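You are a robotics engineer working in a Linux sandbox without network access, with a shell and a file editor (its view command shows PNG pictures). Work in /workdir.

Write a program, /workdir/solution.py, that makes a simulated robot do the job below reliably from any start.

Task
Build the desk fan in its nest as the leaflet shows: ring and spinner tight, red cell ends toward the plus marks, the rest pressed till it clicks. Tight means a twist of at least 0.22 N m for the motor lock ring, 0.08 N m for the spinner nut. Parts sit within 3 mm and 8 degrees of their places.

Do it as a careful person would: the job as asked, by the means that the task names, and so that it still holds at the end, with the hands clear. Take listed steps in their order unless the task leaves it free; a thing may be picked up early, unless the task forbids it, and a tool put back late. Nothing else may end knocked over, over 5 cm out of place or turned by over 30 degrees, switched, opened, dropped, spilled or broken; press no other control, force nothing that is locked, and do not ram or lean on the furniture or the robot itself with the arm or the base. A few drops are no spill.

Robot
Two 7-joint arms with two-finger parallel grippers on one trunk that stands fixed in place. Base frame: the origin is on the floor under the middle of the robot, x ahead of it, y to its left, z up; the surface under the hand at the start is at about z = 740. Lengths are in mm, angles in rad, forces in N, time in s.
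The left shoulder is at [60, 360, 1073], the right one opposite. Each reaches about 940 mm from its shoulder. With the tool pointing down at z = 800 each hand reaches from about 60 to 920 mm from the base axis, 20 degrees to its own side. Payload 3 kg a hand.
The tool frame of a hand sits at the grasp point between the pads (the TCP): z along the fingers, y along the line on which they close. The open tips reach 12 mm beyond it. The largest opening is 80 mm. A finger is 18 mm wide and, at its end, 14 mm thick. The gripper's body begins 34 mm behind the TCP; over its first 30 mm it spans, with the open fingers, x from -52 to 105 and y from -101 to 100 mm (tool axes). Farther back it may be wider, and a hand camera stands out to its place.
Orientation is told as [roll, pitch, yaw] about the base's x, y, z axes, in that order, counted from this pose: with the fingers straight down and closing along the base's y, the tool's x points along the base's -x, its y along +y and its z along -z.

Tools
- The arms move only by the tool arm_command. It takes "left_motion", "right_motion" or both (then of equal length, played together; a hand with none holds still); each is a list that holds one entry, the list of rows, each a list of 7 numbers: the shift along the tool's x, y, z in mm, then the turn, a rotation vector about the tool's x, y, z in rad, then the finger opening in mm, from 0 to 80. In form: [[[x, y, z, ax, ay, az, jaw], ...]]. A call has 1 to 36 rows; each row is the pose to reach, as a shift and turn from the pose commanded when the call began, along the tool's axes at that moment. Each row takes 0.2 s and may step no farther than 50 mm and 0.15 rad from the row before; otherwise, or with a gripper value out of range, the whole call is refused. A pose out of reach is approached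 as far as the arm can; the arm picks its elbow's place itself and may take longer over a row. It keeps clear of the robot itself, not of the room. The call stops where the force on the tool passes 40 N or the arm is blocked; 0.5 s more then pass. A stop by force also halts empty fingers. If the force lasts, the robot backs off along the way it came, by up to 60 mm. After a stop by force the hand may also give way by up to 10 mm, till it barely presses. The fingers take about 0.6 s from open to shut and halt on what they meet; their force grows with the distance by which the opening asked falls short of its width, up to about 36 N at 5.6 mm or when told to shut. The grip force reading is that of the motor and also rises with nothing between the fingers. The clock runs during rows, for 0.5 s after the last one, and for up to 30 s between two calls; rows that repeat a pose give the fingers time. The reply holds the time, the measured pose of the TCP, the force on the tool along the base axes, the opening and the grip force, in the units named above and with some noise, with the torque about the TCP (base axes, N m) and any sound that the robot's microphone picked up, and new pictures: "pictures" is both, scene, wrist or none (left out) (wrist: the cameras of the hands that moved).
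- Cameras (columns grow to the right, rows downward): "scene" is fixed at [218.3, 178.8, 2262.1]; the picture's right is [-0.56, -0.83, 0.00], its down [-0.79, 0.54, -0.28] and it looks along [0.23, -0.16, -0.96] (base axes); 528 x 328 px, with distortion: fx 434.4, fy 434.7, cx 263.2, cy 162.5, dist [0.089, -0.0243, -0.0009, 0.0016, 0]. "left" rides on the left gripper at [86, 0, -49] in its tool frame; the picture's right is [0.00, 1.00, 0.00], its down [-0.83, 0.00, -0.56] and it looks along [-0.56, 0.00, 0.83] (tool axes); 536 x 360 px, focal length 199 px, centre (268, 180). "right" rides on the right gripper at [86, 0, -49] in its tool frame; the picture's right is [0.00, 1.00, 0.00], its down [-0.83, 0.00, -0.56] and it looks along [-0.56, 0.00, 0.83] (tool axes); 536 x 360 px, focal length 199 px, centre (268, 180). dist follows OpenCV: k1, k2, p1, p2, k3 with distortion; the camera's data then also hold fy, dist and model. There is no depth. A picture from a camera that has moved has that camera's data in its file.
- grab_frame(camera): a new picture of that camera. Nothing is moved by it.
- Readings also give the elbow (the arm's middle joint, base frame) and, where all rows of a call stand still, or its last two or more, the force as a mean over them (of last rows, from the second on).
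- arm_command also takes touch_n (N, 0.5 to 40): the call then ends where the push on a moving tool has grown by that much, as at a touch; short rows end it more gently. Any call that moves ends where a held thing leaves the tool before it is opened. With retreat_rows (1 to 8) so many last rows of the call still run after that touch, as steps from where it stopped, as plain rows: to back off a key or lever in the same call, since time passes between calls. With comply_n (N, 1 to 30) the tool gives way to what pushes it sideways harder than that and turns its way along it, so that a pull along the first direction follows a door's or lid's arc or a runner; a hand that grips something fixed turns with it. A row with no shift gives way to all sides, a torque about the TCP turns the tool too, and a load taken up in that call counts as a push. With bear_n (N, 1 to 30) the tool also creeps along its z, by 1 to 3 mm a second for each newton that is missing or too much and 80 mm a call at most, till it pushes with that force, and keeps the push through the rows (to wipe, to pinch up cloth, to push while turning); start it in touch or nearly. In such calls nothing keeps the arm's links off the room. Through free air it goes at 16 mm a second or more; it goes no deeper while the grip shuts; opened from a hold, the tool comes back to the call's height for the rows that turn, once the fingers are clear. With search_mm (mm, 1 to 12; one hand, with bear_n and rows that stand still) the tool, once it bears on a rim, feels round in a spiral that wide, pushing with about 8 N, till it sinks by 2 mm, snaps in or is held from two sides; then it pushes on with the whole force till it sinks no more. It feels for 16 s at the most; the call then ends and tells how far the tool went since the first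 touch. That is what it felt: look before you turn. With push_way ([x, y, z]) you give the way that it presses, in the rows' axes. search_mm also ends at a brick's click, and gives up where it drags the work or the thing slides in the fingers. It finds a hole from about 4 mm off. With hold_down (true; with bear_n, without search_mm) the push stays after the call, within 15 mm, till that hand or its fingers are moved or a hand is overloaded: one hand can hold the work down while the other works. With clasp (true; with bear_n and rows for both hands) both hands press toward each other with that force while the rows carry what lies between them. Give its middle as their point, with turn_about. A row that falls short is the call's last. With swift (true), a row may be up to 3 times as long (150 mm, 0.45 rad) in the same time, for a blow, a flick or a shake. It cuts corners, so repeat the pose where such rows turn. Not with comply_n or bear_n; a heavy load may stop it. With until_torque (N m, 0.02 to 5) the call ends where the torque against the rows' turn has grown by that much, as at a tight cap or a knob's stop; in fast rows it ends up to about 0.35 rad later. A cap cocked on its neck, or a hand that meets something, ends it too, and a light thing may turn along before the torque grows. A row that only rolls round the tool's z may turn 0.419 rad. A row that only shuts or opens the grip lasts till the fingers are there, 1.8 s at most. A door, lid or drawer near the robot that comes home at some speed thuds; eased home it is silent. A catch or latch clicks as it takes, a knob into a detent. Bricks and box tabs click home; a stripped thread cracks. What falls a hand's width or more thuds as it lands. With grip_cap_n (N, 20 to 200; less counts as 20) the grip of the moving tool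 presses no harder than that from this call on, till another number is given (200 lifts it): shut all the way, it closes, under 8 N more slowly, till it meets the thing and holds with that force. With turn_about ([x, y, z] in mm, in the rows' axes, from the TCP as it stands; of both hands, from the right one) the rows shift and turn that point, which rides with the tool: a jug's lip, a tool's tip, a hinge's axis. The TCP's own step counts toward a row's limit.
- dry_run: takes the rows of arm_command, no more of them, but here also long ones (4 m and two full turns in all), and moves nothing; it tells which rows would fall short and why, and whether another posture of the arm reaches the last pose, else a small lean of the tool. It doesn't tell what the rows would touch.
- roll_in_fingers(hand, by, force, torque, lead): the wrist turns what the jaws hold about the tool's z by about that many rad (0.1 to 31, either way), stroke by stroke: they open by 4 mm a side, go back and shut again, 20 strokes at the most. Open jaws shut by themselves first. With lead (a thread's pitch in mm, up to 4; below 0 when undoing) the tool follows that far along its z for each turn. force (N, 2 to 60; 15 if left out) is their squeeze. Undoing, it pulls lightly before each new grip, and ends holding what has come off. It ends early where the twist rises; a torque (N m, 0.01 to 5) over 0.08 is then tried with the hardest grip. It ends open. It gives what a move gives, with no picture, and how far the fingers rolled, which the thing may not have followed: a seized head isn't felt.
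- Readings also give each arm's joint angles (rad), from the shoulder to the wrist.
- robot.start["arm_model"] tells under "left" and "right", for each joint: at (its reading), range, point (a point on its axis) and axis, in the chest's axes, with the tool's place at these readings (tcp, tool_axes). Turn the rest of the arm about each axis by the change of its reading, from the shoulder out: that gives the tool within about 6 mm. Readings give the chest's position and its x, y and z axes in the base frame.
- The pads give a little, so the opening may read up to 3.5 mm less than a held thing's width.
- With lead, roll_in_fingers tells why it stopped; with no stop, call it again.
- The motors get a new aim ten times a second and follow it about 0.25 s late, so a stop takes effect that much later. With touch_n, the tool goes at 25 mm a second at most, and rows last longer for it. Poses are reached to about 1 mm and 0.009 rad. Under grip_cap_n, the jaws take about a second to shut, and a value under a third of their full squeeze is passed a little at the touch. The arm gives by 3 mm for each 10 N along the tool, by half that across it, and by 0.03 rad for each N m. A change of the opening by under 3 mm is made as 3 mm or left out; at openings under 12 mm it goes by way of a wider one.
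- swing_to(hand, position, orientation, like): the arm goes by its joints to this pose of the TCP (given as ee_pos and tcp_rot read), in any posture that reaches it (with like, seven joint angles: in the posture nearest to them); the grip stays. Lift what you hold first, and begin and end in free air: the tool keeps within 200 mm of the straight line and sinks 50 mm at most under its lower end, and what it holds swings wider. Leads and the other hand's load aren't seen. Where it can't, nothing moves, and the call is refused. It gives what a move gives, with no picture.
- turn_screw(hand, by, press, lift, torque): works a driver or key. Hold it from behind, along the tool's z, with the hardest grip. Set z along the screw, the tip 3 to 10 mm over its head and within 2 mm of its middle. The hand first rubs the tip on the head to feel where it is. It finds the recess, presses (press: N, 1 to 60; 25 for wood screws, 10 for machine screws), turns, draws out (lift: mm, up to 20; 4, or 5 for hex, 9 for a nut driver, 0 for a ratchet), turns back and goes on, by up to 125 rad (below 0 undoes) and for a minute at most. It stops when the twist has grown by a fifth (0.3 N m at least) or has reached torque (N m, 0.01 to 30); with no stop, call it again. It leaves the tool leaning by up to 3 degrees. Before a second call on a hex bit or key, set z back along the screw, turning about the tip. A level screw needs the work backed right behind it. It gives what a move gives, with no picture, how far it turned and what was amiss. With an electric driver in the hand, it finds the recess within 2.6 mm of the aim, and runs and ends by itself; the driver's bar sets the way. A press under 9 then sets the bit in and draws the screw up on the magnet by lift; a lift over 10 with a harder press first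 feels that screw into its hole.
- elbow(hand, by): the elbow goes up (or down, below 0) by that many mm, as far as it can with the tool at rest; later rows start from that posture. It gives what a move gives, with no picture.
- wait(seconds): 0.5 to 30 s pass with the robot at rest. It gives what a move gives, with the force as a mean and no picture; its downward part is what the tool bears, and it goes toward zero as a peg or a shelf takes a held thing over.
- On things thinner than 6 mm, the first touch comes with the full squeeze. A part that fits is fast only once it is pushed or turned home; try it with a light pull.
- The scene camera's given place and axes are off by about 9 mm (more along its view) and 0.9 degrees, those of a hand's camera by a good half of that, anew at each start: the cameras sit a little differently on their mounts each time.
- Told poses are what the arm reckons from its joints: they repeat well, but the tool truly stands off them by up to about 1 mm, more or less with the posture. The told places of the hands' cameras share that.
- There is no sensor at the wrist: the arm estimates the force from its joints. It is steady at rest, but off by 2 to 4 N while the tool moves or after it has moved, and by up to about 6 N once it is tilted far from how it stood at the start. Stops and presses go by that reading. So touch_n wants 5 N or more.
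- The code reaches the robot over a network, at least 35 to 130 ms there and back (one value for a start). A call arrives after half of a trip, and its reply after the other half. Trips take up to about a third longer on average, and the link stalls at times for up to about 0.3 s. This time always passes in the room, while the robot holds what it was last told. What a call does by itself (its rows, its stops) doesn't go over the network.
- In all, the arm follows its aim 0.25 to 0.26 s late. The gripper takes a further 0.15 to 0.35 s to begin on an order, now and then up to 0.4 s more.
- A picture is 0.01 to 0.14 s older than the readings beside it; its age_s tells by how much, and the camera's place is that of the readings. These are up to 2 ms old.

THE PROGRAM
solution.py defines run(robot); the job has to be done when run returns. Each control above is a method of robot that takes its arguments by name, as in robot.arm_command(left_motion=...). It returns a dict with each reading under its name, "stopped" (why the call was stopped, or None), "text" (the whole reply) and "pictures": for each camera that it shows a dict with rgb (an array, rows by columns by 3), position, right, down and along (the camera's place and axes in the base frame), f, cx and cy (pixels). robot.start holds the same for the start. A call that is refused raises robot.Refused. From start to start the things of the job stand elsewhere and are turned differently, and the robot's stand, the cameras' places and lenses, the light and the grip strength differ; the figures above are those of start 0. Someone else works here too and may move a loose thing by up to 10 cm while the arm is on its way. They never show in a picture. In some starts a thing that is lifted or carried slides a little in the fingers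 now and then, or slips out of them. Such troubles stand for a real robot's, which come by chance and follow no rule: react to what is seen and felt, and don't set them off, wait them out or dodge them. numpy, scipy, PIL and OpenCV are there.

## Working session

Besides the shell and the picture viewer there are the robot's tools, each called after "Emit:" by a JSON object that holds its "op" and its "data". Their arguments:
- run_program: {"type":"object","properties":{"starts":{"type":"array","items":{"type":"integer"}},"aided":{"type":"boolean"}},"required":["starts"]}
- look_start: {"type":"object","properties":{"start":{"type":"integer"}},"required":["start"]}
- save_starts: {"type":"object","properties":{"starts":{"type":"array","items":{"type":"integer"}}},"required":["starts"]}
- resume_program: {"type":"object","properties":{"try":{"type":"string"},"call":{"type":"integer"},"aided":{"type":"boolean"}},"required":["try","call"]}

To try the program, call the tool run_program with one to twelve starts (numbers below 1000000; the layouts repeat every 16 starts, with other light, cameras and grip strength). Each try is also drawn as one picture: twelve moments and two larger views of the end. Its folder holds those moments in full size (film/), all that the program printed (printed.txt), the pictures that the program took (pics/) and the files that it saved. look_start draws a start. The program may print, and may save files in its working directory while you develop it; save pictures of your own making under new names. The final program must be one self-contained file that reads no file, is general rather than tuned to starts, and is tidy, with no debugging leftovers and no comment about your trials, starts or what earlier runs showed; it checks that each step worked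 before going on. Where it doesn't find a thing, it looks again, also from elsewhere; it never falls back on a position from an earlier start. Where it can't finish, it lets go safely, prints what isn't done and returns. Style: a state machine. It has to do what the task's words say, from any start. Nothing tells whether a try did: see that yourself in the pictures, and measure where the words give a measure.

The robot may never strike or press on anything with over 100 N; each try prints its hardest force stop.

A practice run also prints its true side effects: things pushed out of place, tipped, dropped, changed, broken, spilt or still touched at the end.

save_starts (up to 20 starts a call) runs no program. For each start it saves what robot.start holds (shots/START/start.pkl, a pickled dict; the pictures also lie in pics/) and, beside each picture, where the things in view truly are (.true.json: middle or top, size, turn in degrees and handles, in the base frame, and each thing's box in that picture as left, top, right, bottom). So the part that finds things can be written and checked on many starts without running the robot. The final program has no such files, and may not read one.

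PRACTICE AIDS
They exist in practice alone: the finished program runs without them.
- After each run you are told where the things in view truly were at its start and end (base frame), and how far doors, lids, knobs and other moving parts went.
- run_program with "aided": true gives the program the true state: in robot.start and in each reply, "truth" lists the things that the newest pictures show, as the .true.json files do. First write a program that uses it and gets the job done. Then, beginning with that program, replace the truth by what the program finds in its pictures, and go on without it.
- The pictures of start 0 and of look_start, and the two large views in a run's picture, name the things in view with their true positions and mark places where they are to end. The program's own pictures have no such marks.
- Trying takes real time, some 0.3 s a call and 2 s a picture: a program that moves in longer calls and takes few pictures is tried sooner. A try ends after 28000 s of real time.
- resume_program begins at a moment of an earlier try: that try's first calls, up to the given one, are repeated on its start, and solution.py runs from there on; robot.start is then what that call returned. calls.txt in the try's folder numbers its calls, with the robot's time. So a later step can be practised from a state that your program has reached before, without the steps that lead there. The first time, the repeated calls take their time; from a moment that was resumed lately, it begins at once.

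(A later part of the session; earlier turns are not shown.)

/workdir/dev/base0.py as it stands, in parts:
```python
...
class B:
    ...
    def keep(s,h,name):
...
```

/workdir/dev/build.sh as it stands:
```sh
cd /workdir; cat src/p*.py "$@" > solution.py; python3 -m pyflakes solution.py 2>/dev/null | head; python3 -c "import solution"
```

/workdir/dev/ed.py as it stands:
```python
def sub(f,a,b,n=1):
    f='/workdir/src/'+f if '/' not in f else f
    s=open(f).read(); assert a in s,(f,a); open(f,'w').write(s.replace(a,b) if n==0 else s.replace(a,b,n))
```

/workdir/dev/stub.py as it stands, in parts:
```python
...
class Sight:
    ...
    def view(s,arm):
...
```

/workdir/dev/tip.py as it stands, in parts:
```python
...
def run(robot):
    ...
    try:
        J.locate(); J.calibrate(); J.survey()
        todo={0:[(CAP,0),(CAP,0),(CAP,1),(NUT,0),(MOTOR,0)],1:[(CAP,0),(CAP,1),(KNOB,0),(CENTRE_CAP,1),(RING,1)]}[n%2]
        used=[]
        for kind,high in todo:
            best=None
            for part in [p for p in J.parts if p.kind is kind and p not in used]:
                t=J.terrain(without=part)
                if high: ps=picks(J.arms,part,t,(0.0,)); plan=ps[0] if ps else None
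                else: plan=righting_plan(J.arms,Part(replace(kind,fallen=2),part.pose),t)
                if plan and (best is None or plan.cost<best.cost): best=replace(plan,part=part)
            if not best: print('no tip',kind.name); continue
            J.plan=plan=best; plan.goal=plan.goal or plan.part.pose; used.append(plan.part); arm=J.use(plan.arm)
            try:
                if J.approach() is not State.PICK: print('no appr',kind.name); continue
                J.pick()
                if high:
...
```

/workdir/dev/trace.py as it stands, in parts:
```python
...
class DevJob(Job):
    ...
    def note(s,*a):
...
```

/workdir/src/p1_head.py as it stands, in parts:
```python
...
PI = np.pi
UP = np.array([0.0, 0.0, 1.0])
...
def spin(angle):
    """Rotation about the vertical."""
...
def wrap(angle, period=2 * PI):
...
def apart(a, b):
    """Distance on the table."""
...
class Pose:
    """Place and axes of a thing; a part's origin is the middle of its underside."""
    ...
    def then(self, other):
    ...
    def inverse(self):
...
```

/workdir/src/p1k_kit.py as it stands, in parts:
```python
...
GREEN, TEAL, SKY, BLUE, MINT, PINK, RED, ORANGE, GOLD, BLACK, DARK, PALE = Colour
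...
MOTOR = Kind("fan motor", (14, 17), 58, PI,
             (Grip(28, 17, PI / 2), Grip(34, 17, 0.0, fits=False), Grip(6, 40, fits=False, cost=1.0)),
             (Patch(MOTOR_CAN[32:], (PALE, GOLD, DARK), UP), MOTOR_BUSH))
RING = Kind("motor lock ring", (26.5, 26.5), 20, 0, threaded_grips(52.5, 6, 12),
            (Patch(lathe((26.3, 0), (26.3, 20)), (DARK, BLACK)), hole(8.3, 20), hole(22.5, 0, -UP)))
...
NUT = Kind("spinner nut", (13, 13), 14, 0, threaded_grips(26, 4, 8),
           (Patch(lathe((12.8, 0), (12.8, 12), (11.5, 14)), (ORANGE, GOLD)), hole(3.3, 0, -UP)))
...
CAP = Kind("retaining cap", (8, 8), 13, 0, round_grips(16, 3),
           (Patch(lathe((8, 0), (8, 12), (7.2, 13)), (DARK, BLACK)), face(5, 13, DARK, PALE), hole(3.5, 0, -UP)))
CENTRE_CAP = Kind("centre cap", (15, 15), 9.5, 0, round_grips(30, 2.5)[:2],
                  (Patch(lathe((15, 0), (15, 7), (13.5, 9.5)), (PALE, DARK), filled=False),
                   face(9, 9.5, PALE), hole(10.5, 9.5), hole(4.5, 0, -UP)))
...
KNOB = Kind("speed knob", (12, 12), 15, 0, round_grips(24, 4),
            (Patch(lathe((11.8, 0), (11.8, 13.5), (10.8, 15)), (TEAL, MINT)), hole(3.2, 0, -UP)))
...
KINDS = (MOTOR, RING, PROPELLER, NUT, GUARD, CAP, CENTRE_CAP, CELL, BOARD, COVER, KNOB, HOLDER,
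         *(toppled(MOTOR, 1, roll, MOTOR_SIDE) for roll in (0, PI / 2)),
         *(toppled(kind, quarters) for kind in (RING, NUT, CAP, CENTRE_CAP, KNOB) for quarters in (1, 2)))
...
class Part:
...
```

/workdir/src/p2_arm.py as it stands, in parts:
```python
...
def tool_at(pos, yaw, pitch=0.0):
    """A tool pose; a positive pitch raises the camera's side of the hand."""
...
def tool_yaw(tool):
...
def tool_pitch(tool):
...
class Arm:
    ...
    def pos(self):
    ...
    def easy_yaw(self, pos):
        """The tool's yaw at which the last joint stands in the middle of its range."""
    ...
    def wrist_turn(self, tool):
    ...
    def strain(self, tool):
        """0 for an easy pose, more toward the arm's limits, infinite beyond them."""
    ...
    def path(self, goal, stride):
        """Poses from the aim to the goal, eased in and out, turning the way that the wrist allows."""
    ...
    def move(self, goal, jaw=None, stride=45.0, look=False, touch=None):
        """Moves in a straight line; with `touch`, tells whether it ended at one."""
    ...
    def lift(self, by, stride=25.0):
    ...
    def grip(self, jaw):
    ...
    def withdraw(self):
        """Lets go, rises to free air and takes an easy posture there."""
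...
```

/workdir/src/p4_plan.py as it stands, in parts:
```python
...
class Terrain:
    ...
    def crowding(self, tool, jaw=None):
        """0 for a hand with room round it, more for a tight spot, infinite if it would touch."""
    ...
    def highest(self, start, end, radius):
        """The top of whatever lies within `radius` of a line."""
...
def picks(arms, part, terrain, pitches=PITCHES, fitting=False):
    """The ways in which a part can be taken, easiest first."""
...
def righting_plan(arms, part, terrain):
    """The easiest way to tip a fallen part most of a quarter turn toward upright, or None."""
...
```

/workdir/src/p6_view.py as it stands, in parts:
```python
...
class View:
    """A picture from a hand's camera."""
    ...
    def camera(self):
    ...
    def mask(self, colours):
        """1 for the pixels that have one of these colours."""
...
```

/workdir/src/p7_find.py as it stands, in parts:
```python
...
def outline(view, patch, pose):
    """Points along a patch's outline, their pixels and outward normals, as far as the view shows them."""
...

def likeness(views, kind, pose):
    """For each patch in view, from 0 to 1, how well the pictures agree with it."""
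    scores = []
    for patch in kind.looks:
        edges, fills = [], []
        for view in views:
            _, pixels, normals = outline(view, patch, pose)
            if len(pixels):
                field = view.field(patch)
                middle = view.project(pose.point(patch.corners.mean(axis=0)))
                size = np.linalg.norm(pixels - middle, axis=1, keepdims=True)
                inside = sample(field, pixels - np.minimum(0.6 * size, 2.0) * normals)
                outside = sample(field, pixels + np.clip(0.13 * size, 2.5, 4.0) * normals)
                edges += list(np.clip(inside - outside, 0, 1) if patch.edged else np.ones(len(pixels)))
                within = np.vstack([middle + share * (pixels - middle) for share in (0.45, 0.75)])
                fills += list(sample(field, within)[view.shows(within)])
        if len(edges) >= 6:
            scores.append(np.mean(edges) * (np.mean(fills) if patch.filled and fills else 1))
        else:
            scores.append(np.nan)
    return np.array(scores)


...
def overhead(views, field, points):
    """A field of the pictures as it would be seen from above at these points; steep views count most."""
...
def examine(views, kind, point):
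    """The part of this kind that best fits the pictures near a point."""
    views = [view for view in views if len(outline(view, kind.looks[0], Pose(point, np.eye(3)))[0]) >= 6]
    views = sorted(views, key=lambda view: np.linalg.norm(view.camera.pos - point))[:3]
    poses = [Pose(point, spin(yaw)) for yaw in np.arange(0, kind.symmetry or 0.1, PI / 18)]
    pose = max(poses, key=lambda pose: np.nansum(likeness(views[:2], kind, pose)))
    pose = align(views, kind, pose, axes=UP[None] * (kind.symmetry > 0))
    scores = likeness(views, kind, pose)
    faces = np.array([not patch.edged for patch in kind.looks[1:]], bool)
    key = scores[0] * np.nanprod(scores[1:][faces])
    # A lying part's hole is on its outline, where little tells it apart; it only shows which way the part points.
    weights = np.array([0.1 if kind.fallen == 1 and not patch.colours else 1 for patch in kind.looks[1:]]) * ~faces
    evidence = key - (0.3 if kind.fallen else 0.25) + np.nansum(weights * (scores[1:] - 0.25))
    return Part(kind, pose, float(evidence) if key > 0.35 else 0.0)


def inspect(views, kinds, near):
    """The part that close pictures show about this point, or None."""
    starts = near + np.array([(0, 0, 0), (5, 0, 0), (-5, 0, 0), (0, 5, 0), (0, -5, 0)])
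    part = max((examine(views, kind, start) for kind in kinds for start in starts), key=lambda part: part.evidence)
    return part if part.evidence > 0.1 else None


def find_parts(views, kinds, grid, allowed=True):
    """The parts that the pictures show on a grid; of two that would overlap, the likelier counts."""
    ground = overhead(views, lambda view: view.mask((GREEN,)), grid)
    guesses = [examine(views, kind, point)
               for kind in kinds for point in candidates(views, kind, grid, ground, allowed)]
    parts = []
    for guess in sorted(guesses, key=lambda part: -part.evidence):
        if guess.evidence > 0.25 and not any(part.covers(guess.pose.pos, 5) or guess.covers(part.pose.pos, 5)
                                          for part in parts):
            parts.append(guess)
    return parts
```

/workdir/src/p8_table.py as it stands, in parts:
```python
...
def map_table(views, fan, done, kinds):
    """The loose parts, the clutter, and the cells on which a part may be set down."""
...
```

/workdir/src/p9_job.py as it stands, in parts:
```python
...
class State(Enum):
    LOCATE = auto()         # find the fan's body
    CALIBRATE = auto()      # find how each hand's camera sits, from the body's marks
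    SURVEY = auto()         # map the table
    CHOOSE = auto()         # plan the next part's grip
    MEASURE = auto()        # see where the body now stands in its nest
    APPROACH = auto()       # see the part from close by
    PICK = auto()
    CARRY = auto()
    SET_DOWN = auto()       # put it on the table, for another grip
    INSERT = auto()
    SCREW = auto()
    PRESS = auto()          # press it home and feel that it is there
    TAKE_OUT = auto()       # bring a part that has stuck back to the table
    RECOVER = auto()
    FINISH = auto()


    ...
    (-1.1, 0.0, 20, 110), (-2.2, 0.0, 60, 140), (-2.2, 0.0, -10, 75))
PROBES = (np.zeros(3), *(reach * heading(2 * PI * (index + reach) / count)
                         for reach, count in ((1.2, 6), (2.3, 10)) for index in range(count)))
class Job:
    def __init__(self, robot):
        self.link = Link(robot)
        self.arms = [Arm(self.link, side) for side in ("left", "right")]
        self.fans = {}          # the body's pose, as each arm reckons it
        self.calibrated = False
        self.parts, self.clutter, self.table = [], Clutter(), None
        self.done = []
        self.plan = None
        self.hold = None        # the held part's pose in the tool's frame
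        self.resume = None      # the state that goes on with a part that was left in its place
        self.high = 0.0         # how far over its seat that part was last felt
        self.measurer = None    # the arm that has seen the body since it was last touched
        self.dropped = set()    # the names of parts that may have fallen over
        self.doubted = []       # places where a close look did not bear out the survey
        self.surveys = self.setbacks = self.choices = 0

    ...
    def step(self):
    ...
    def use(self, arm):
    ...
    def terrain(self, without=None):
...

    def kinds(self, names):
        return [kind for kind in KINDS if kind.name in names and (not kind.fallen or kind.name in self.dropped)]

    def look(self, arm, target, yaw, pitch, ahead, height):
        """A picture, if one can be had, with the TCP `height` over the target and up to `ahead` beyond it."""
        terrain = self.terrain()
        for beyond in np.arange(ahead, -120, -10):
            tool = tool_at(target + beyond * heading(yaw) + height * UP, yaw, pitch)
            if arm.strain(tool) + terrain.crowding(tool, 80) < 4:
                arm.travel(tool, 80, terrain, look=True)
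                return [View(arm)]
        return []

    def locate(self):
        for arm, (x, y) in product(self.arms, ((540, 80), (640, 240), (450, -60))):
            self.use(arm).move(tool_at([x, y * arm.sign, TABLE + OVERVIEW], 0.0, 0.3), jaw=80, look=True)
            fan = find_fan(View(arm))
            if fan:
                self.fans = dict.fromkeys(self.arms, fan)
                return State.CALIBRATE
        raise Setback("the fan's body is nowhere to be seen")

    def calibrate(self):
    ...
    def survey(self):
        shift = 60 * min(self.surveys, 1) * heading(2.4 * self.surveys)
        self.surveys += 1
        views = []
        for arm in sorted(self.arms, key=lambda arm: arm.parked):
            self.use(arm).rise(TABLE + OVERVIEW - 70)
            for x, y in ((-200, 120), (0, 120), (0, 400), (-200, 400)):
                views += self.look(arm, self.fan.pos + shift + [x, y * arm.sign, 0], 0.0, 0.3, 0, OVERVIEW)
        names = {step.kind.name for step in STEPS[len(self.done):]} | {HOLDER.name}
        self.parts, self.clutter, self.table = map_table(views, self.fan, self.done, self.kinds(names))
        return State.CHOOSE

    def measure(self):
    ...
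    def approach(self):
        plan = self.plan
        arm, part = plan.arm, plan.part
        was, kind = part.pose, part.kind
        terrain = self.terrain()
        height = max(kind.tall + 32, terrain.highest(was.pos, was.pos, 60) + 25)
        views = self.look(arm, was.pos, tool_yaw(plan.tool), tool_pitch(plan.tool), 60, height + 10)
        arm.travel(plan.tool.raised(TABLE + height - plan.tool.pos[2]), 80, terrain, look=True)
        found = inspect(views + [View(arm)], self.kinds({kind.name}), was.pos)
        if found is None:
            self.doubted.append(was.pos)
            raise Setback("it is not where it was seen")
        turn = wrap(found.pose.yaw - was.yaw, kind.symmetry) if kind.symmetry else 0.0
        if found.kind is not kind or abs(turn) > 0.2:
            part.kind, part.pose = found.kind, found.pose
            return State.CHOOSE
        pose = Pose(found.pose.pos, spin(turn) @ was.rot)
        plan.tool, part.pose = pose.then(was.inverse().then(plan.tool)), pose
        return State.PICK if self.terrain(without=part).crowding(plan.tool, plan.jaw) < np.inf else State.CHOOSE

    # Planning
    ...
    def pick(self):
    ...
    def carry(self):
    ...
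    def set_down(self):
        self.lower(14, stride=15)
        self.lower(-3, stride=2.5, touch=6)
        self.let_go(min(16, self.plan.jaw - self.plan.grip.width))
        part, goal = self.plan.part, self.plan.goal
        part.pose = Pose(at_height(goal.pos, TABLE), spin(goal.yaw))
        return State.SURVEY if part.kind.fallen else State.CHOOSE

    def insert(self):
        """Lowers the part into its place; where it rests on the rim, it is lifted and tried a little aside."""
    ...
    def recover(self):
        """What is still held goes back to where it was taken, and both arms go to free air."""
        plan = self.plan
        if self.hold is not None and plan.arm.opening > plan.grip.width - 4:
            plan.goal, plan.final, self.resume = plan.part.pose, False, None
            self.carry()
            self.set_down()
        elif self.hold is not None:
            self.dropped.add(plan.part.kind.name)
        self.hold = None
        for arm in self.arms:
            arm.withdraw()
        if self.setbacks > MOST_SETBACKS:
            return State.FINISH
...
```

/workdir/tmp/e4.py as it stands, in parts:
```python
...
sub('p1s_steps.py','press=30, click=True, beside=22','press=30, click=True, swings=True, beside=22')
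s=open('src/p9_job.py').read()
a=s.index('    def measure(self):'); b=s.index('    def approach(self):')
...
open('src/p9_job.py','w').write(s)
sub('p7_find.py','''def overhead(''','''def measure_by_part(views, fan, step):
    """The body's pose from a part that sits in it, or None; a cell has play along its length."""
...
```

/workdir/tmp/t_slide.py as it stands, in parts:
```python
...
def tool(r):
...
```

```bash
cd /workdir; python3 - <<'E'
import sys; sys.path.insert(0,'dev')
from ed import sub
sub('p9_job.py','''        views = self.look(arm, was.pos, tool_yaw(plan.tool), tool_pitch(plan.tool), 60, height + 10)
''','''        pitch = 0.0 if kind.fallen else tool_pitch(plan.tool)
        views = self.look(arm, was.pos, tool_yaw(plan.tool), pitch, 60, height + 10)
''')
sub('/workdir/dev/tip.py','''ps=picks(J.arms,part,t,(0.0,));''','''ps=[p for p in picks(J.arms,part,t,(0.0,)) if p.arm.strain(tool_at(p.tool.pos+80*UP,tool_yaw(p.tool),1.35))<0.3 and abs(p.arm.wrist_turn(p.tool))<1.2 and t.crowding(tool_at(p.tool.pos+72*UP,tool_yaw(p.tool),1.35))<3];''')
E
sh dev/build.sh dev/trace.py dev/tip.py
```

```text
(no output)
```

Emit:
{"op": "run_program", "data": {"starts": [2,5], "aided": true}}

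```text
start 2: the program ran to its end; ended at 1614 s after 604 calls; force stops 0; side effects: none; picture: runs/021_start2/film.png
truly, at the start (base frame, mm): fan motor middle [493.0, -249.0, 769.0], turned -58.0 degrees; fan propeller middle [731.0, -146.0, 750.0], turned -19.0 degrees; front guard middle [638.0, 311.0, 763.0], turned -83.0 degrees; speed board middle [759.0, -305.0, 756.0], turned -28.0 degrees; motor lock ring middle [498.0, -128.0, 750.0], turned 37.0 degrees; spinner nut middle [420.0, -102.0, 747.0], turned 152.0 degrees; centre cap middle [418.0, 392.0, 745.0], turned 155.0 degrees; retaining cap middle [748.0, 294.0, 746.0], turned 164.0 degrees; retaining cap middle [619.0, -89.0, 746.0], turned 26.0 degrees; retaining cap middle [518.0, 231.0, 746.0], turned -104.0 degrees; battery cell middle [483.0, -394.0, 749.0], turned -30.0 degrees; battery cell middle [439.0, -299.0, 749.0], turned -82.0 degrees; foot cover middle [632.0, 519.0, 750.0], turned -111.0 degrees; speed knob middle [512.0, 284.0, 748.0], turned -72.0 degrees; desk fan body middle [598.0, 80.0, 773.0], turned -90.0 degrees; desk fan cell holder middle [565.0, -265.0, 745.0], turned -90.0 degrees
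truly, at the end (base frame, mm): fan propeller middle [638.0, 80.0, 788.0], turned -4.0 degrees; front guard middle [635.0, 80.0, 809.0], turned -90.0 degrees; speed board middle [759.0, -305.0, 756.0], turned -28.0 degrees; centre cap middle [418.0, 392.0, 745.0], turned 155.0 degrees; retaining cap middle [630.0, -142.0, 748.0], turned 69.0 degrees; battery cell middle [483.0, -394.0, 749.0], turned -30.0 degrees; battery cell middle [439.0, -299.0, 749.0], turned -81.0 degrees; foot cover middle [632.0, 519.0, 750.0], turned -111.0 degrees; speed knob middle [512.0, 284.0, 748.0], turned -72.0 degrees
tip retaining cap it is not where it was seen
fan motor: no hand can take it
fan motor: no hand can take it
fan motor: the fingers shut to 29 mm, not on the part
retaining cap: the fingers shut to 18 mm, not on the part
retaining cap: the fingers shut to 18 mm, not on the part
retaining cap: the fingers shut to 18 mm, not on the part
retaining cap: the fingers shut to 18 mm, not on the part
retaining cap: the fingers shut to 18 mm, not on the part
Not done: retaining cap, retaining cap, retaining cap, centre cap, battery cell, battery cell, speed board, foot cover, speed knob
clock 1613.7 calls 604

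start 5: the program ran to its end; ended at 1398 s after 627 calls; force stops 0; side effects: none; picture: runs/021_start5/film.png
truly, at the start (base frame, mm): fan motor middle [515.0, 29.0, 769.0], turned -4.0 degrees; fan propeller middle [801.0, -154.0, 750.0], turned 125.0 degrees; front guard middle [836.0, 306.0, 763.0], turned -85.0 degrees; speed board middle [820.0, -291.0, 756.0], turned 60.0 degrees; motor lock ring middle [673.0, -139.0, 750.0], turned -178.0 degrees; spinner nut middle [544.0, -278.0, 747.0], turned 86.0 degrees; centre cap middle [683.0, 542.0, 745.0], turned 8.0 degrees; retaining cap middle [639.0, 229.0, 746.0], turned -26.0 degrees; retaining cap middle [604.0, 390.0, 746.0], turned 151.0 degrees; retaining cap middle [542.0, 370.0, 746.0], turned 46.0 degrees; retaining cap middle [507.0, 235.0, 746.0], turned 8.0 degrees; battery cell middle [545.0, -201.0, 749.0], turned -72.0 degrees; battery cell middle [745.0, -396.0, 749.0], turned 112.0 degrees; foot cover middle [687.0, 446.0, 750.0], turned 3.0 degrees; speed knob middle [681.0, 327.0, 748.0], turned -133.0 degrees; desk fan cell holder middle [665.0, -265.0, 745.0], turned -90.0 degrees
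truly, at the end (base frame, mm): fan motor middle [736.0, 79.0, 778.0], turned 90.0 degrees; fan propeller middle [801.0, -154.0, 750.0], turned 125.0 degrees; front guard middle [836.0, 306.0, 763.0], turned -85.0 degrees; motor lock ring middle [652.0, -105.0, 767.0], turned -119.0 degrees; spinner nut middle [544.0, -278.0, 747.0], turned 86.0 degrees; centre cap middle [684.0, 526.0, 745.0], turned -9.0 degrees; retaining cap middle [639.0, 229.0, 746.0], turned -26.0 degrees; retaining cap middle [593.0, 349.0, 746.0], turned 153.0 degrees; retaining cap middle [542.0, 370.0, 746.0], turned 46.0 degrees; retaining cap middle [523.0, 239.0, 748.0], turned -44.0 degrees; battery cell middle [545.0, -201.0, 749.0], turned -72.0 degrees; battery cell middle [745.0, -396.0, 749.0], turned 112.0 degrees; foot cover middle [687.0, 446.0, 750.0], turned 3.0 degrees; speed knob middle [744.0, 385.0, 748.0], turned -130.0 degrees
tip speed knob the fingers shut to 0 mm, not on the part
motor lock ring: the right hand does not get where it should
motor lock ring: the right hand does not get where it should
motor lock ring: no grip leads to its place
motor lock ring: no grip leads to its place
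motor lock ring: no grip leads to its place
Not done: motor lock ring, fan propeller, spinner nut, front guard, retaining cap, retaining cap, retaining cap, retaining cap, centre cap, battery cell, battery cell, speed board, foot cover, speed knob
clock 1397.6 calls 627
```

```bash
cd /workdir; for d in 2 5; do echo == $d; sed -n '/TIPPED/,$p' runs/021_start$d/trace.txt | grep -E "^# (plan|survey|SETB)" | sed 's/^# survey.*/survey/; s/ cpu.*//' | cut -c1-130 | head -60; done; grep -nE "out of reach|limit" runs/021_start5/trace.txt | cut -c1-330 | head -5; python3 tmp/t_c.py 021_start2 021_start5 | head -50
```

```text
== 2
survey
# plan 1 right RELAY [ 469. -281.  764.] 28.0 36.0 yaw 0.89 pitch -0.24 -> [ 630. -420.  740.] yaw 1.94 cost 10.0
# SETBACK choose no hand can take it
survey
# plan 1 right RELAY [ 468. -281.  764.] 28.0 36.0 yaw 0.87 pitch -0.24 -> [ 630. -440.  740.] yaw 1.92 cost 9.6
# SETBACK choose no hand can take it
survey
# plan 1 right RELAY [ 469. -280.  764.] 28.0 36.0 yaw 0.89 pitch -0.24 -> [ 630. -420.  740.] yaw 1.94 cost 9.6
# plan 1 right RELAY [ 472. -277.  759.] 34.0 50.0 yaw 0.89 pitch 0.00 -> [ 630. -420.  740.] yaw 1.94 cost 7.4
# SETBACK pick the fingers shut to 29 mm, not on the part
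survey
# plan 1 right RELAY [ 469. -280.  763.] 28.0 36.0 yaw 0.89 pitch -0.13 -> [ 630. -420.  740.] yaw 1.94 cost 9.2
# plan 1 left RELAY [ 467. -282.  764.] 28.0 36.0 yaw -2.27 pitch 0.26 -> [ 430. -200.  740.] yaw -0.70 cost 13.3
survey
# plan 1 right RELAY [ 431. -201.  765.] 28.0 44.0 yaw -0.68 pitch -0.50 -> [ 412. -186.  752.] yaw -0.68 cost 4.9
survey
# plan 0 left final [ 426. -200.  769.] 28 44.0 yaw -0.59 pitch 0.00 -> [635.  79. 749.] yaw -0.00 cost 0.3
# plan 0 left final [ 498. -129.  758.] 52.5 68.5 yaw -1.57 pitch 0.00 -> [635.  79. 756.] yaw -1.31 cost 3.8
# plan 0 right final [ 727. -147.  768.] 32 48.0 yaw 1.05 pitch 0.00 -> [635.  78. 778.] yaw 1.31 cost 0.0
# plan 1 right RELAY [ 413. -120.  761.] 25.6 41.6 yaw 1.56 pitch -0.50 -> [ 413. -140.  750.] yaw 1.56 cost 6.2
# plan 1 left RELAY [ 413. -119.  761.] 25.6 41.6 yaw -1.58 pitch -0.50 -> [413. -99. 750.] yaw -1.58 cost 6.2
# plan 1 right RELAY [ 414. -119.  761.] 25.6 41.6 yaw 1.59 pitch -0.50 -> [ 414. -139.  750.] yaw 1.59 cost 6.2
# plan 1 left RELAY [ 413. -119.  761.] 25.6 41.6 yaw -1.57 pitch -0.50 -> [413. -98. 750.] yaw -1.57 cost 6.2
survey
# plan 0 left final [ 412. -114.  756.] 26 42.0 yaw -1.83 pitch 0.00 -> [635.  79. 799.] yaw -1.31 cost 0.1
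# plan 0 left final [637. 310. 784.] 42 58.0 yaw -1.19 pitch 0.00 -> [635.  79. 786.] yaw -1.31 cost 0.1
# plan 0 left final [747. 292. 755.] 16 32.0 yaw -2.36 pitch 0.00 -> [696. 140. 790.] yaw -2.35 cost 0.9
# plan 0 left final [625. -88. 755.] 16 32.0 yaw -0.79 pitch 0.00 -> [696.  17. 790.] yaw -0.78 cost 0.6
# plan 1 right RELAY [625. -88. 754.] 16.0 32.0 yaw 0.65 pitch 0.00 -> [ 630. -140.  740.] yaw -0.40 cost 9.6
survey
# plan 0 right final [ 632. -143.  755.] 16 32.0 yaw 2.09 pitch 0.00 -> [696.  18. 790.] yaw 2.35 cost 0.7
# plan 1 right RELAY [ 632. -143.  757.] 16.0 32.0 yaw -0.59 pitch -0.50 -> [ 618. -134.  751.] yaw -0.59 cost 7.5
# plan 0 right final [ 632. -143.  755.] 16 32.0 yaw 2.09 pitch 0.00 -> [696.  18. 790.] yaw 2.35 cost 0.7
# SETBACK pick the fingers shut to 18 mm, not on the part
survey
# plan 0 right final [ 632. -143.  755.] 16 32.0 yaw 2.09 pitch 0.00 -> [696.  18. 790.] yaw 2.35 cost 0.7
# SETBACK pick the fingers shut to 18 mm, not on the part
survey
# plan 0 left final [ 630. -143.  755.] 16 32.0 yaw -1.05 pitch 0.00 -> [696.  17. 790.] yaw -0.79 cost 0.6
# SETBACK pick the fingers shut to 18 mm, not on the part
survey
# plan 0 left final [ 630. -144.  755.] 16 32.0 yaw -1.05 pitch 0.00 -> [696.  17. 790.] yaw -0.79 cost 0.7
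# SETBACK pick the fingers shut to 18 mm, not on the part
survey
# plan 1 right RELAY [ 630. -144.  757.] 16.0 32.0 yaw 2.78 pitch -0.50 -> [ 645. -150.  751.] yaw 2.78 cost 7.5
# plan 1 right RELAY [ 630. -143.  757.] 16.0 32.0 yaw -0.39 pitch -0.50 -> [ 614. -137.  751.] yaw -0.39 cost 7.5
# plan 0 left final [ 630. -143.  755.] 16 32.0 yaw -1.05 pitch 0.00 -> [696.  17. 790.] yaw -0.79 cost 0.6
# SETBACK pick the fingers shut to 18 mm, not on the part
== 5
survey
# plan 0 left final [514.  28. 769.] 28 44.0 yaw -1.67 pitch 0.00 -> [736.  80. 749.] yaw -0.00 cost 0.4
# plan 2 right RELAY [ 664. -112.  758.] 52.6 68.6 yaw 2.09 pitch -0.50 -> [ 673. -127.  766.] yaw 2.09 cost 5.4
survey
# plan 1 right RELAY [ 663. -114.  774.] 52.6 68.6 yaw 2.10 pitch -0.50 -> [ 680. -143.  750.] yaw 2.10 cost 4.8
# plan 1 right RELAY [ 662. -114.  774.] 52.6 68.6 yaw 2.10 pitch 0.85 -> [645. -86. 750.] yaw 2.10 cost 8.5
survey
# plan 2 right RELAY [ 659. -111.  758.] 52.6 68.6 yaw 2.09 pitch -0.50 -> [ 667. -127.  766.] yaw 2.09 cost 5.4
# SETBACK survey the right hand does not get where it should
survey
# plan 1 right RELAY [ 655. -116.  774.] 52.6 68.6 yaw 2.11 pitch -0.50 -> [ 672. -144.  750.] yaw 2.11 cost 5.5
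# plan 1 right RELAY [ 655. -116.  774.] 52.6 68.6 yaw 2.10 pitch 0.85 -> [638. -87. 750.] yaw 2.10 cost 8.5
survey
# plan 2 right RELAY [ 653. -115.  758.] 52.6 68.6 yaw 2.09 pitch -0.50 -> [ 662. -130.  766.] yaw 2.09 cost 5.4
survey
# plan 1 right RELAY [ 661. -113.  774.] 52.6 68.6 yaw 2.07 pitch -0.50 -> [ 677. -142.  750.] yaw 2.07 cost 5.3
# plan 1 right RELAY [ 661. -113.  774.] 52.6 68.6 yaw 2.07 pitch 0.85 -> [645. -83. 750.] yaw 2.07 cost 8.5
survey
# plan 2 right RELAY [ 658. -110.  758.] 52.6 68.6 yaw 2.09 pitch -0.50 -> [ 667. -125.  766.] yaw 2.09 cost 5.4
survey
# plan 1 right RELAY [ 662. -110.  774.] 52.6 68.6 yaw 2.05 pitch 0.85 -> [646. -81. 750.] yaw 2.05 cost 8.5
# SETBACK survey the right hand does not get where it should
survey
# plan 2 right RELAY [ 659. -108.  758.] 52.6 68.6 yaw 2.09 pitch -0.50 -> [ 668. -123.  766.] yaw 2.09 cost 5.4
survey
# plan 1 right RELAY [ 656. -112.  774.] 52.6 68.6 yaw 2.12 pitch -0.50 -> [ 674. -141.  750.] yaw 2.12 cost 6.8
# plan 1 right RELAY [ 656. -112.  774.] 52.6 68.6 yaw 2.10 pitch 0.85 -> [640. -83. 750.] yaw 2.10 cost 8.5
survey
# plan 2 right RELAY [ 653. -111.  758.] 52.6 68.6 yaw 2.09 pitch -0.50 -> [ 662. -126.  766.] yaw 2.09 cost 5.5
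survey
# plan 1 right RELAY [ 652. -114.  774.] 52.6 68.6 yaw 2.08 pitch 0.85 -> [635. -85. 750.] yaw 2.08 cost 8.5
survey
# plan 2 right RELAY [ 650. -110.  758.] 52.6 68.6 yaw -0.52 pitch -0.50 -> [ 635. -102.  766.] yaw -0.52 cost 5.6
survey
# plan 1 right RELAY [ 651. -106.  774.] 52.6 68.6 yaw -0.50 pitch -0.50 -> [622. -90. 750.] yaw -0.50 cost 6.4
# plan 1 right RELAY [ 651. -106.  774.] 52.6 68.6 yaw -0.51 pitch 0.85 -> [ 680. -122.  750.] yaw -0.51 cost 8.9
# plan 1 right RELAY [ 651. -106.  774.] 52.6 68.6 yaw -0.50 pitch -0.50 -> [622. -90. 750.] yaw -0.50 cost 6.4
# plan 1 right RELAY [ 652. -106.  774.] 52.6 68.6 yaw -0.50 pitch 0.85 -> [ 681. -122.  750.] yaw -0.50 cost 8.9
# plan 1 right RELAY [ 651. -106.  774.] 52.6 68.6 yaw -0.51 pitch -0.50 -> [622. -90. 750.] yaw -0.51 cost 6.3
# plan 1 right RELAY [ 651. -106.  774.] 52.6 68.6 yaw -0.50 pitch 0.85 -> [ 681. -122.  750.] yaw -0.50 cost 9.0
# plan 1 right RELAY [ 651. -106.  774.] 52.6 68.6 yaw -0.51 pitch -0.50 -> [622. -90. 750.] yaw -0.51 cost 6.3
# plan 1 right RELAY [ 652. -106.  774.] 52.6 68.6 yaw -0.50 pitch 0.85 -> [ 681. -122.  750.] yaw -0.50 cost 8.9
# SETBACK choose no grip leads to its place
survey
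# SETBACK choose no grip leads to its place
survey
# SETBACK choose no grip leads to its place
253:238 survey:motor_lock_ring r t=495.1 n=20  p=[624.6, -101.9, 973.0] r=[-0.002, 0.74, 1.696] F=[-1.5, 0.4, 2.0] Tz=0.06 w=80.0 q3=-1.511 right hand out of reach, approached as far as the arm can: row 5 (row 5: joint 1 at its end (1 is at the shoulder); short by 6.0 mm and 0.052 rad)
254:239 survey:motor_lock_ring r t=496.1 n=19 {'pictures': 'wrist'} p=[622.2, -103.3, 974.9] r=[-0.009, 0.731, 1.653] F=[-1.8, 0.8, 2.0] Tz=0.21 w=80.0 q3=-1.538 right hand out of reach, approached as far as the arm can: row 2 (row 2: joint 1 at its end (1 is at the shoulder); short by 9.0 mm and 0.07 rad)
255:240 survey:motor_lock_ring r t=497.0 n=18 {'pictures': 'wrist'} p=[619.1, -103.8, 976.6] r=[-0.009, 0.716, 1.606] F=[-1.5, 1.9, 2.8] Tz=0.33 w=80.0 q3=-1.527 right hand out of reach, approached as far as the arm can: row 2 (row 2: joint 1 at its end (1 is at the shoulder); short by 9.0 mm and 0.07 rad)
256:241 survey:motor_lock_ring r t=498.5 n=18 {'pictures': 'wrist'} p=[609.0, -102.7, 980.4] r=[-0.014, 0.684, 1.494] F=[-2.0, 0.2, 2.4] Tz=0.17 w=80.0 q3=-1.529 right hand out of reach, approached as far as the arm can: row 3 (row 3: joint 1 at its end (1 is at the shoulder); short by 11.0 mm and 0.105 rad)
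421:393 survey:motor_lock_ring r t=862.4 n=7 {'pictures': 'wrist'} p=[694.3, -95.3, 1029.3] r=[0.003, 0.297, 0.0] F=[-0.4, 0.6, 0.8] Tz=0.06 w=80.0 q3=-1.607 right hand out of reach, approached as far as the arm can: row 5 (row 5: joint 1 at its end (1 is at the shoulder); short by 4.0 mm and 0.0 rad)
021_start2 321 spinner nut 90 [(0.16, 0.0, [0.41, nan]), (0.76, 1.56, [0.98, 1.0]), (-0.11, 0.0, [0.38, 0.06])]
021_start2 328 spinner nut 90 [(0.1, 0.0, [0.35, nan]), (0.63, -1.55, [0.95, 0.02]), (-0.07, 0.0, [0.45, 0.03])]
021_start2 335 spinner nut 90 [(0.13, 0.0, [0.38, nan]), (0.77, 1.57, [0.99, 1.0]), (-0.08, 0.0, [0.43, 0.04])]
021_start2 342 spinner nut 90 [(0.13, 0.0, [0.38, nan]), (0.68, 1.56, [0.98, nan]), (0.0, 0.0, [0.35, 0.05])]
021_start2 446 retaining cap 90 [(0.48, 0.0, [0.73, 1.0, nan]), (0.6, -2.49, [0.9, nan, nan]), (0.51, 0.0, [0.7, nan, 0.36])]
021_start2 451 retaining cap 90 [(0.58, 0.0, [0.83, 1.0, nan]), (0.61, -2.49, [0.91, 1.0, nan]), (0.46, 0.0, [0.83, nan, 0.18])]
021_start2 478 retaining cap 90 [(0.57, 0.0, [0.82, 1.0, nan]), (0.58, 2.55, [0.85, nan, 0.5]), (0.44, 0.0, [0.9, nan, 0.09])]
021_start2 483 retaining cap 90 [(0.5, 0.0, [0.75, 1.0, nan]), (0.46, 2.74, [0.76, 1.0, nan]), (0.44, 0.0, [0.75, nan, 0.25])]
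021_start2 490 retaining cap 90 [(0.57, 0.0, [0.82, 1.0, nan]), (0.39, -1.92, [0.76, 0.91, nan]), (0.4, 0.0, [0.89, nan, 0.06])]
021_start2 511 retaining cap 90 [(0.61, 0.0, [0.86, 1.0, nan]), (0.49, -2.0, [0.83, 0.96, nan]), (0.39, 0.0, [0.86, nan, 0.08])]
021_start2 536 retaining cap 90 [(0.61, 0.0, [0.86, 1.0, nan]), (0.5, 2.66, [0.88, 0.91, nan]), (0.52, 0.0, [0.88, nan, 0.19])]
021_start2 558 retaining cap 90 [(0.59, 0.0, [0.84, 1.0, nan]), (0.41, 2.72, [0.85, 0.84, nan]), (0.54, 0.0, [0.84, nan, 0.25])]
021_start2 580 retaining cap 90 [(0.56, 0.0, [0.82, 1.0, nan]), (0.68, 2.75, [0.91, nan, 1.0]), (0.51, 0.0, [0.81, nan, 0.24])]
021_start2 587 retaining cap 90 [(0.56, 0.0, [0.81, 1.0, nan]), (0.37, 2.76, [0.67, 1.0, nan]), (0.43, 0.0, [0.78, nan, 0.2])]
021_start2 594 retaining cap 90 [(0.62, 0.0, [0.87, 1.0, nan]), (0.5, 2.81, [0.84, 0.96, nan]), (0.6, 0.0, [0.89, nan, 0.26])]
021_start5 163 motor lock ring 180 [(0.45, 0.0, [0.82, 0.13, nan]), (0.0, 2.95, [0.18, nan, 0.31]), (1.29, 0.0, [0.85, nan, 0.99])]
021_start5 190 motor lock ring 90 [(0.0, 0.0, [0.11, 0.15, nan]), (0.51, 2.1, [0.79, nan, 0.41]), (0.0, 0.0, [0.1, nan, 0.18])]
021_start5 196 motor lock ring 90 [(0.0, 0.0, [0.16, 0.23, nan]), (0.66, 2.1, [0.96, nan, nan]), (0.0, 0.0, [0.16, nan, 0.15])]
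021_start5 223 motor lock ring 180 [(0.5, 0.0, [0.82, 0.18, nan]), (0.0, 1.23, [0.17, nan, 0.36]), (1.24, 0.0, [0.81, nan, 0.98])]
021_start5 256 motor lock ring 90 [(0.0, 0.0, [0.1, 0.15, nan]), (0.45, 2.1, [0.73, nan, 0.41]), (0.0, 0.0, [0.09, nan, 0.17])]
021_start5 262 motor lock ring 90 [(0.0, 0.0, [0.18, 0.17, nan]), (0.61, 2.1, [0.91, nan, nan]), (0.0, 0.0, [0.17, nan, 0.14])]
021_start5 289 motor lock ring 180 [(0.49, 0.0, [0.83, 0.16, nan]), (0.0, 1.29, [0.19, nan, 0.28]), (1.23, 0.0, [0.81, nan, 0.97])]
021_start5 316 motor lock ring 90 [(0.0, 0.0, [0.11, 0.14, nan]), (0.49, 2.07, [0.77, nan, 0.45]), (0.0, 0.0, [0.09, nan, 0.16])]
021_start5 322 motor lock ring 90 [(0.0, 0.0, [0.16, 0.22, nan]), (0.64, 2.07, [0.94, nan, nan]), (0.0, 0.0, [0.18, nan, 0.13])]Traceback (most recent call last):
  File "/workdir/tmp/t_c.py", line 9, in <module>
    t=min(b.truth,key=lambda t:S.apart(t['centre'],near))
ValueError: min() iterable argument is empty
```

```bash
cd /workdir; python3 - <<'E'
import sys; sys.path.insert(0,'dev')
from ed import sub
sub('p7_find.py','''    views = [view for view in views if len(outline(view, kind.looks[0], Pose(point, np.eye(3)))[0]) >= 6]
    views = sorted(views, key=lambda view: np.linalg.norm(view.camera.pos - point))[:3]
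    poses =''','''    poses =''')
sub('p7_find.py','likeness(views[:2], kind, pose)','likeness(views, kind, pose)')
sub('p7_find.py','''def inspect(views, kinds, near):''','''def best_match(views, kinds, near):''')
sub('p7_find.py','''    ground = overhead(views, lambda view: view.mask((GREEN,)), grid)
    guesses = [examine(views, kind, point)
''','''    def nearest(kind, point):
        showing = [view for view in views if len(outline(view, kind.looks[0], Pose(point, np.eye(3)))[0]) >= 6]
        return sorted(showing, key=lambda view: np.linalg.norm(view.camera.pos - point))[:3]

    ground = overhead(views, lambda view: view.mask((GREEN,)), grid)
    guesses = [examine(nearest(kind, point), kind, point)
''')
sub('p9_job.py','''    CHOOSE = auto() ''','''    INSPECT = auto()        # see from all sides whether a part has fallen over
    CHOOSE = auto() ''')
sub('p9_job.py','''        self.dropped = set()    # the names of parts that may have fallen over
''','''        self.upset = None       # the name of the part that may have fallen over
''')
sub('p9_job.py','''    def kinds(self, names):
        return [kind for kind in KINDS if kind.name in names and (not kind.fallen or kind.name in self.dropped)]

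''','')
sub('p9_job.py','''        self.parts, self.clutter, self.table = map_table(views, self.fan, self.done, self.kinds(names))
        return State.CHOOSE
''','''        kinds = [kind for kind in KINDS if kind.name in names and (not kind.fallen or kind.name == self.upset)]
        self.parts, self.clutter, self.table = map_table(views, self.fan, self.done, kinds)
        return State.INSPECT if any(kind.fallen for kind in kinds) else State.CHOOSE

    def inspect(self):
        kinds = [kind for kind in KINDS if kind.name == self.upset]
        for part in [part for part in self.parts if part.kind in kinds]:
            spot = part.pose.pos
            arm = self.use(min(self.arms, key=lambda arm: abs(apart(arm.shoulder, spot) - 520)))
            views = []
            for turn, ahead in INSPECTION_LOOKS:
                views += self.look(arm, spot, arm.easy_yaw(spot) + turn, 0.0, ahead, self.hover_height(part))
            found = best_match(views, kinds, spot)
            if found:
                part.kind, part.pose, part.evidence = found.kind, found.pose, found.evidence
        return State.CHOOSE
''')
sub('p9_job.py','''    def locate(self):''','''    def hover_height(self, part):
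        return max(part.kind.tall + 32, self.terrain().highest(part.pose.pos, part.pose.pos, 60) + 25)

    def locate(self):''')
sub('p9_job.py','''PROBES = (''','''INSPECTION_LOOKS = ((-2.3, 0), (-1.15, 0), (0.0, 0), (0.0, 70), (1.15, 0), (2.3, 0))    # wrist turn, distance beyond
PROBES = (''')
sub('p9_job.py','''        terrain = self.terrain()
        height = max(kind.tall + 32, terrain.highest(was.pos, was.pos, 60) + 25)
''','''        height = self.hover_height(part)
''')
sub('p9_job.py','''plan.tool.pos[2]), 80, terrain, look=True)
        found = inspect(views + [View(arm)], self.kinds({kind.name}), was.pos)
''','''plan.tool.pos[2]), 80, self.terrain(), look=True)
        found = best_match(views + [View(arm)], [kind], was.pos)
''')
sub('p9_job.py','''        turn = wrap(found.pose.yaw - was.yaw, kind.symmetry) if kind.symmetry else 0.0
        if found.kind is not kind or abs(turn) > 0.2:
            part.kind, part.pose = found.kind, found.pose
            return State.CHOOSE
        pose = Pose(found.pose.pos, spin(turn) @ was.rot)
        plan.tool, part.pose = pose.then(was.inverse().then(plan.tool)), pose
        return State.PICK if self.terrain(without=part).crowding(plan.tool, plan.jaw) < np.inf else State.CHOOSE
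''','''        # Which way a fallen part points was better seen from all sides.
        turn = wrap(found.pose.yaw - was.yaw, PI if kind.fallen else kind.symmetry) if kind.symmetry else 0.0
        part.pose = Pose(found.pose.pos, spin(turn) @ was.rot)
        plan.tool = part.pose.then(was.inverse().then(plan.tool))
        clear = self.terrain(without=part).crowding(plan.tool, plan.jaw) < np.inf
        return State.PICK if clear and abs(turn) < 0.2 else State.CHOOSE
''')
sub('p9_job.py','''        return State.SURVEY if part.kind.fallen else State.CHOOSE
''','''        return State.RECOVER if part.kind.fallen else State.CHOOSE
''')
sub('p9_job.py','''        elif self.hold is not None:
            self.dropped.add(plan.part.kind.name)
        self.hold = None
''','''        self.hold, self.upset = None, self.step.kind.name
''')
E
cat > dev/tip.py <<'E'

import os
MOST_SETBACKS=4
def run(robot):
    """dev: topple some parts, then only look at them"""
    global JOB
    JOB=J=DevJob(robot); n=int(os.getcwd().split('start')[-1])
    try:
        J.locate(); J.calibrate(); J.survey()
        todo={0:[(CAP,0),(CAP,0),(CAP,1),(NUT,0),(MOTOR,0),(CENTRE_CAP,0)],1:[(CAP,0),(CAP,0),(CAP,1),(KNOB,0),(CENTRE_CAP,1),(RING,0),(NUT,1)]}[n%2]
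        used=[]
        for kind,high in todo:
            best=None
            for part in [p for p in J.parts if p.kind is kind and p not in used]:
                t=J.terrain(without=part)
                if high: ps=[p for p in picks(J.arms,part,t,(0.0,)) if p.arm.strain(tool_at(p.tool.pos+80*UP,tool_yaw(p.tool),1.35))<0.3 and abs(p.arm.wrist_turn(p.tool))<1.2 and t.crowding(tool_at(p.tool.pos+72*UP,tool_yaw(p.tool),1.35))<3]; plan=ps[0] if ps else None
                else: plan=righting_plan(J.arms,Part(replace(kind,fallen=2),part.pose),t)
                if plan and (best is None or plan.cost<best.cost): best=replace(plan,part=part)
            if not best: print('no tip',kind.name); continue
            J.plan=plan=best; plan.goal=plan.goal or plan.part.pose; used.append(plan.part); arm=J.use(plan.arm)
            try:
                if J.approach() is not State.PICK: print('no appr',kind.name); continue
                J.pick()
                if high:
                    arm.lift(100,stride=20); a=arm.aim
                    arm.move(tool_at(a.pos,tool_yaw(a),1.35)); arm.lift(-25)
                    J.hold=None; arm.grip(plan.grip.width+12); arm.lift(60); arm.move(tool_at(arm.aim.pos,tool_yaw(a)))
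                else: J.carry(); J.set_down()
                arm.withdraw()
            except Setback as e: print('tip',kind.name,e); J.recover()
        J.plan=None
        JOB.note('TIPPED')
        after(J)
    except Exception: print(traceback.format_exc()[-900:])
    print('clock',JOB.link.reply['clock'],'calls',JOB.ncall)
E
cat > dev/tip_look.py <<'E'
def after(J):
    _mt=map_table; keep={}
    def mt(views,*a):
        keep['v']=views; return _mt(views,*a)
    globals()['map_table']=mt
    J.upset=None; J.survey()
    for kind in (MOTOR,RING,NUT,CAP,CENTRE_CAP,KNOB):
        J.upset=kind.name
        P=_mt(keep['v'],J.fan,J.done,[k for k in KINDS if not k.fallen or k.name==kind.name])
        J.parts,J.clutter,J.table=P
        try: J.inspect()
        except Setback as e: print(kind.name,e); J.recover()
        print([(p.kind.name[-6:],p.kind.fallen,*map(int,p.pose.pos[:2]),round(p.evidence,2)) for p in J.parts if p.kind.name==kind.name])
    for a in J.arms: a.withdraw()
E
sh dev/build.sh dev/trace.py dev/tip.py dev/tip_look.py
```

```text
(no output)
```

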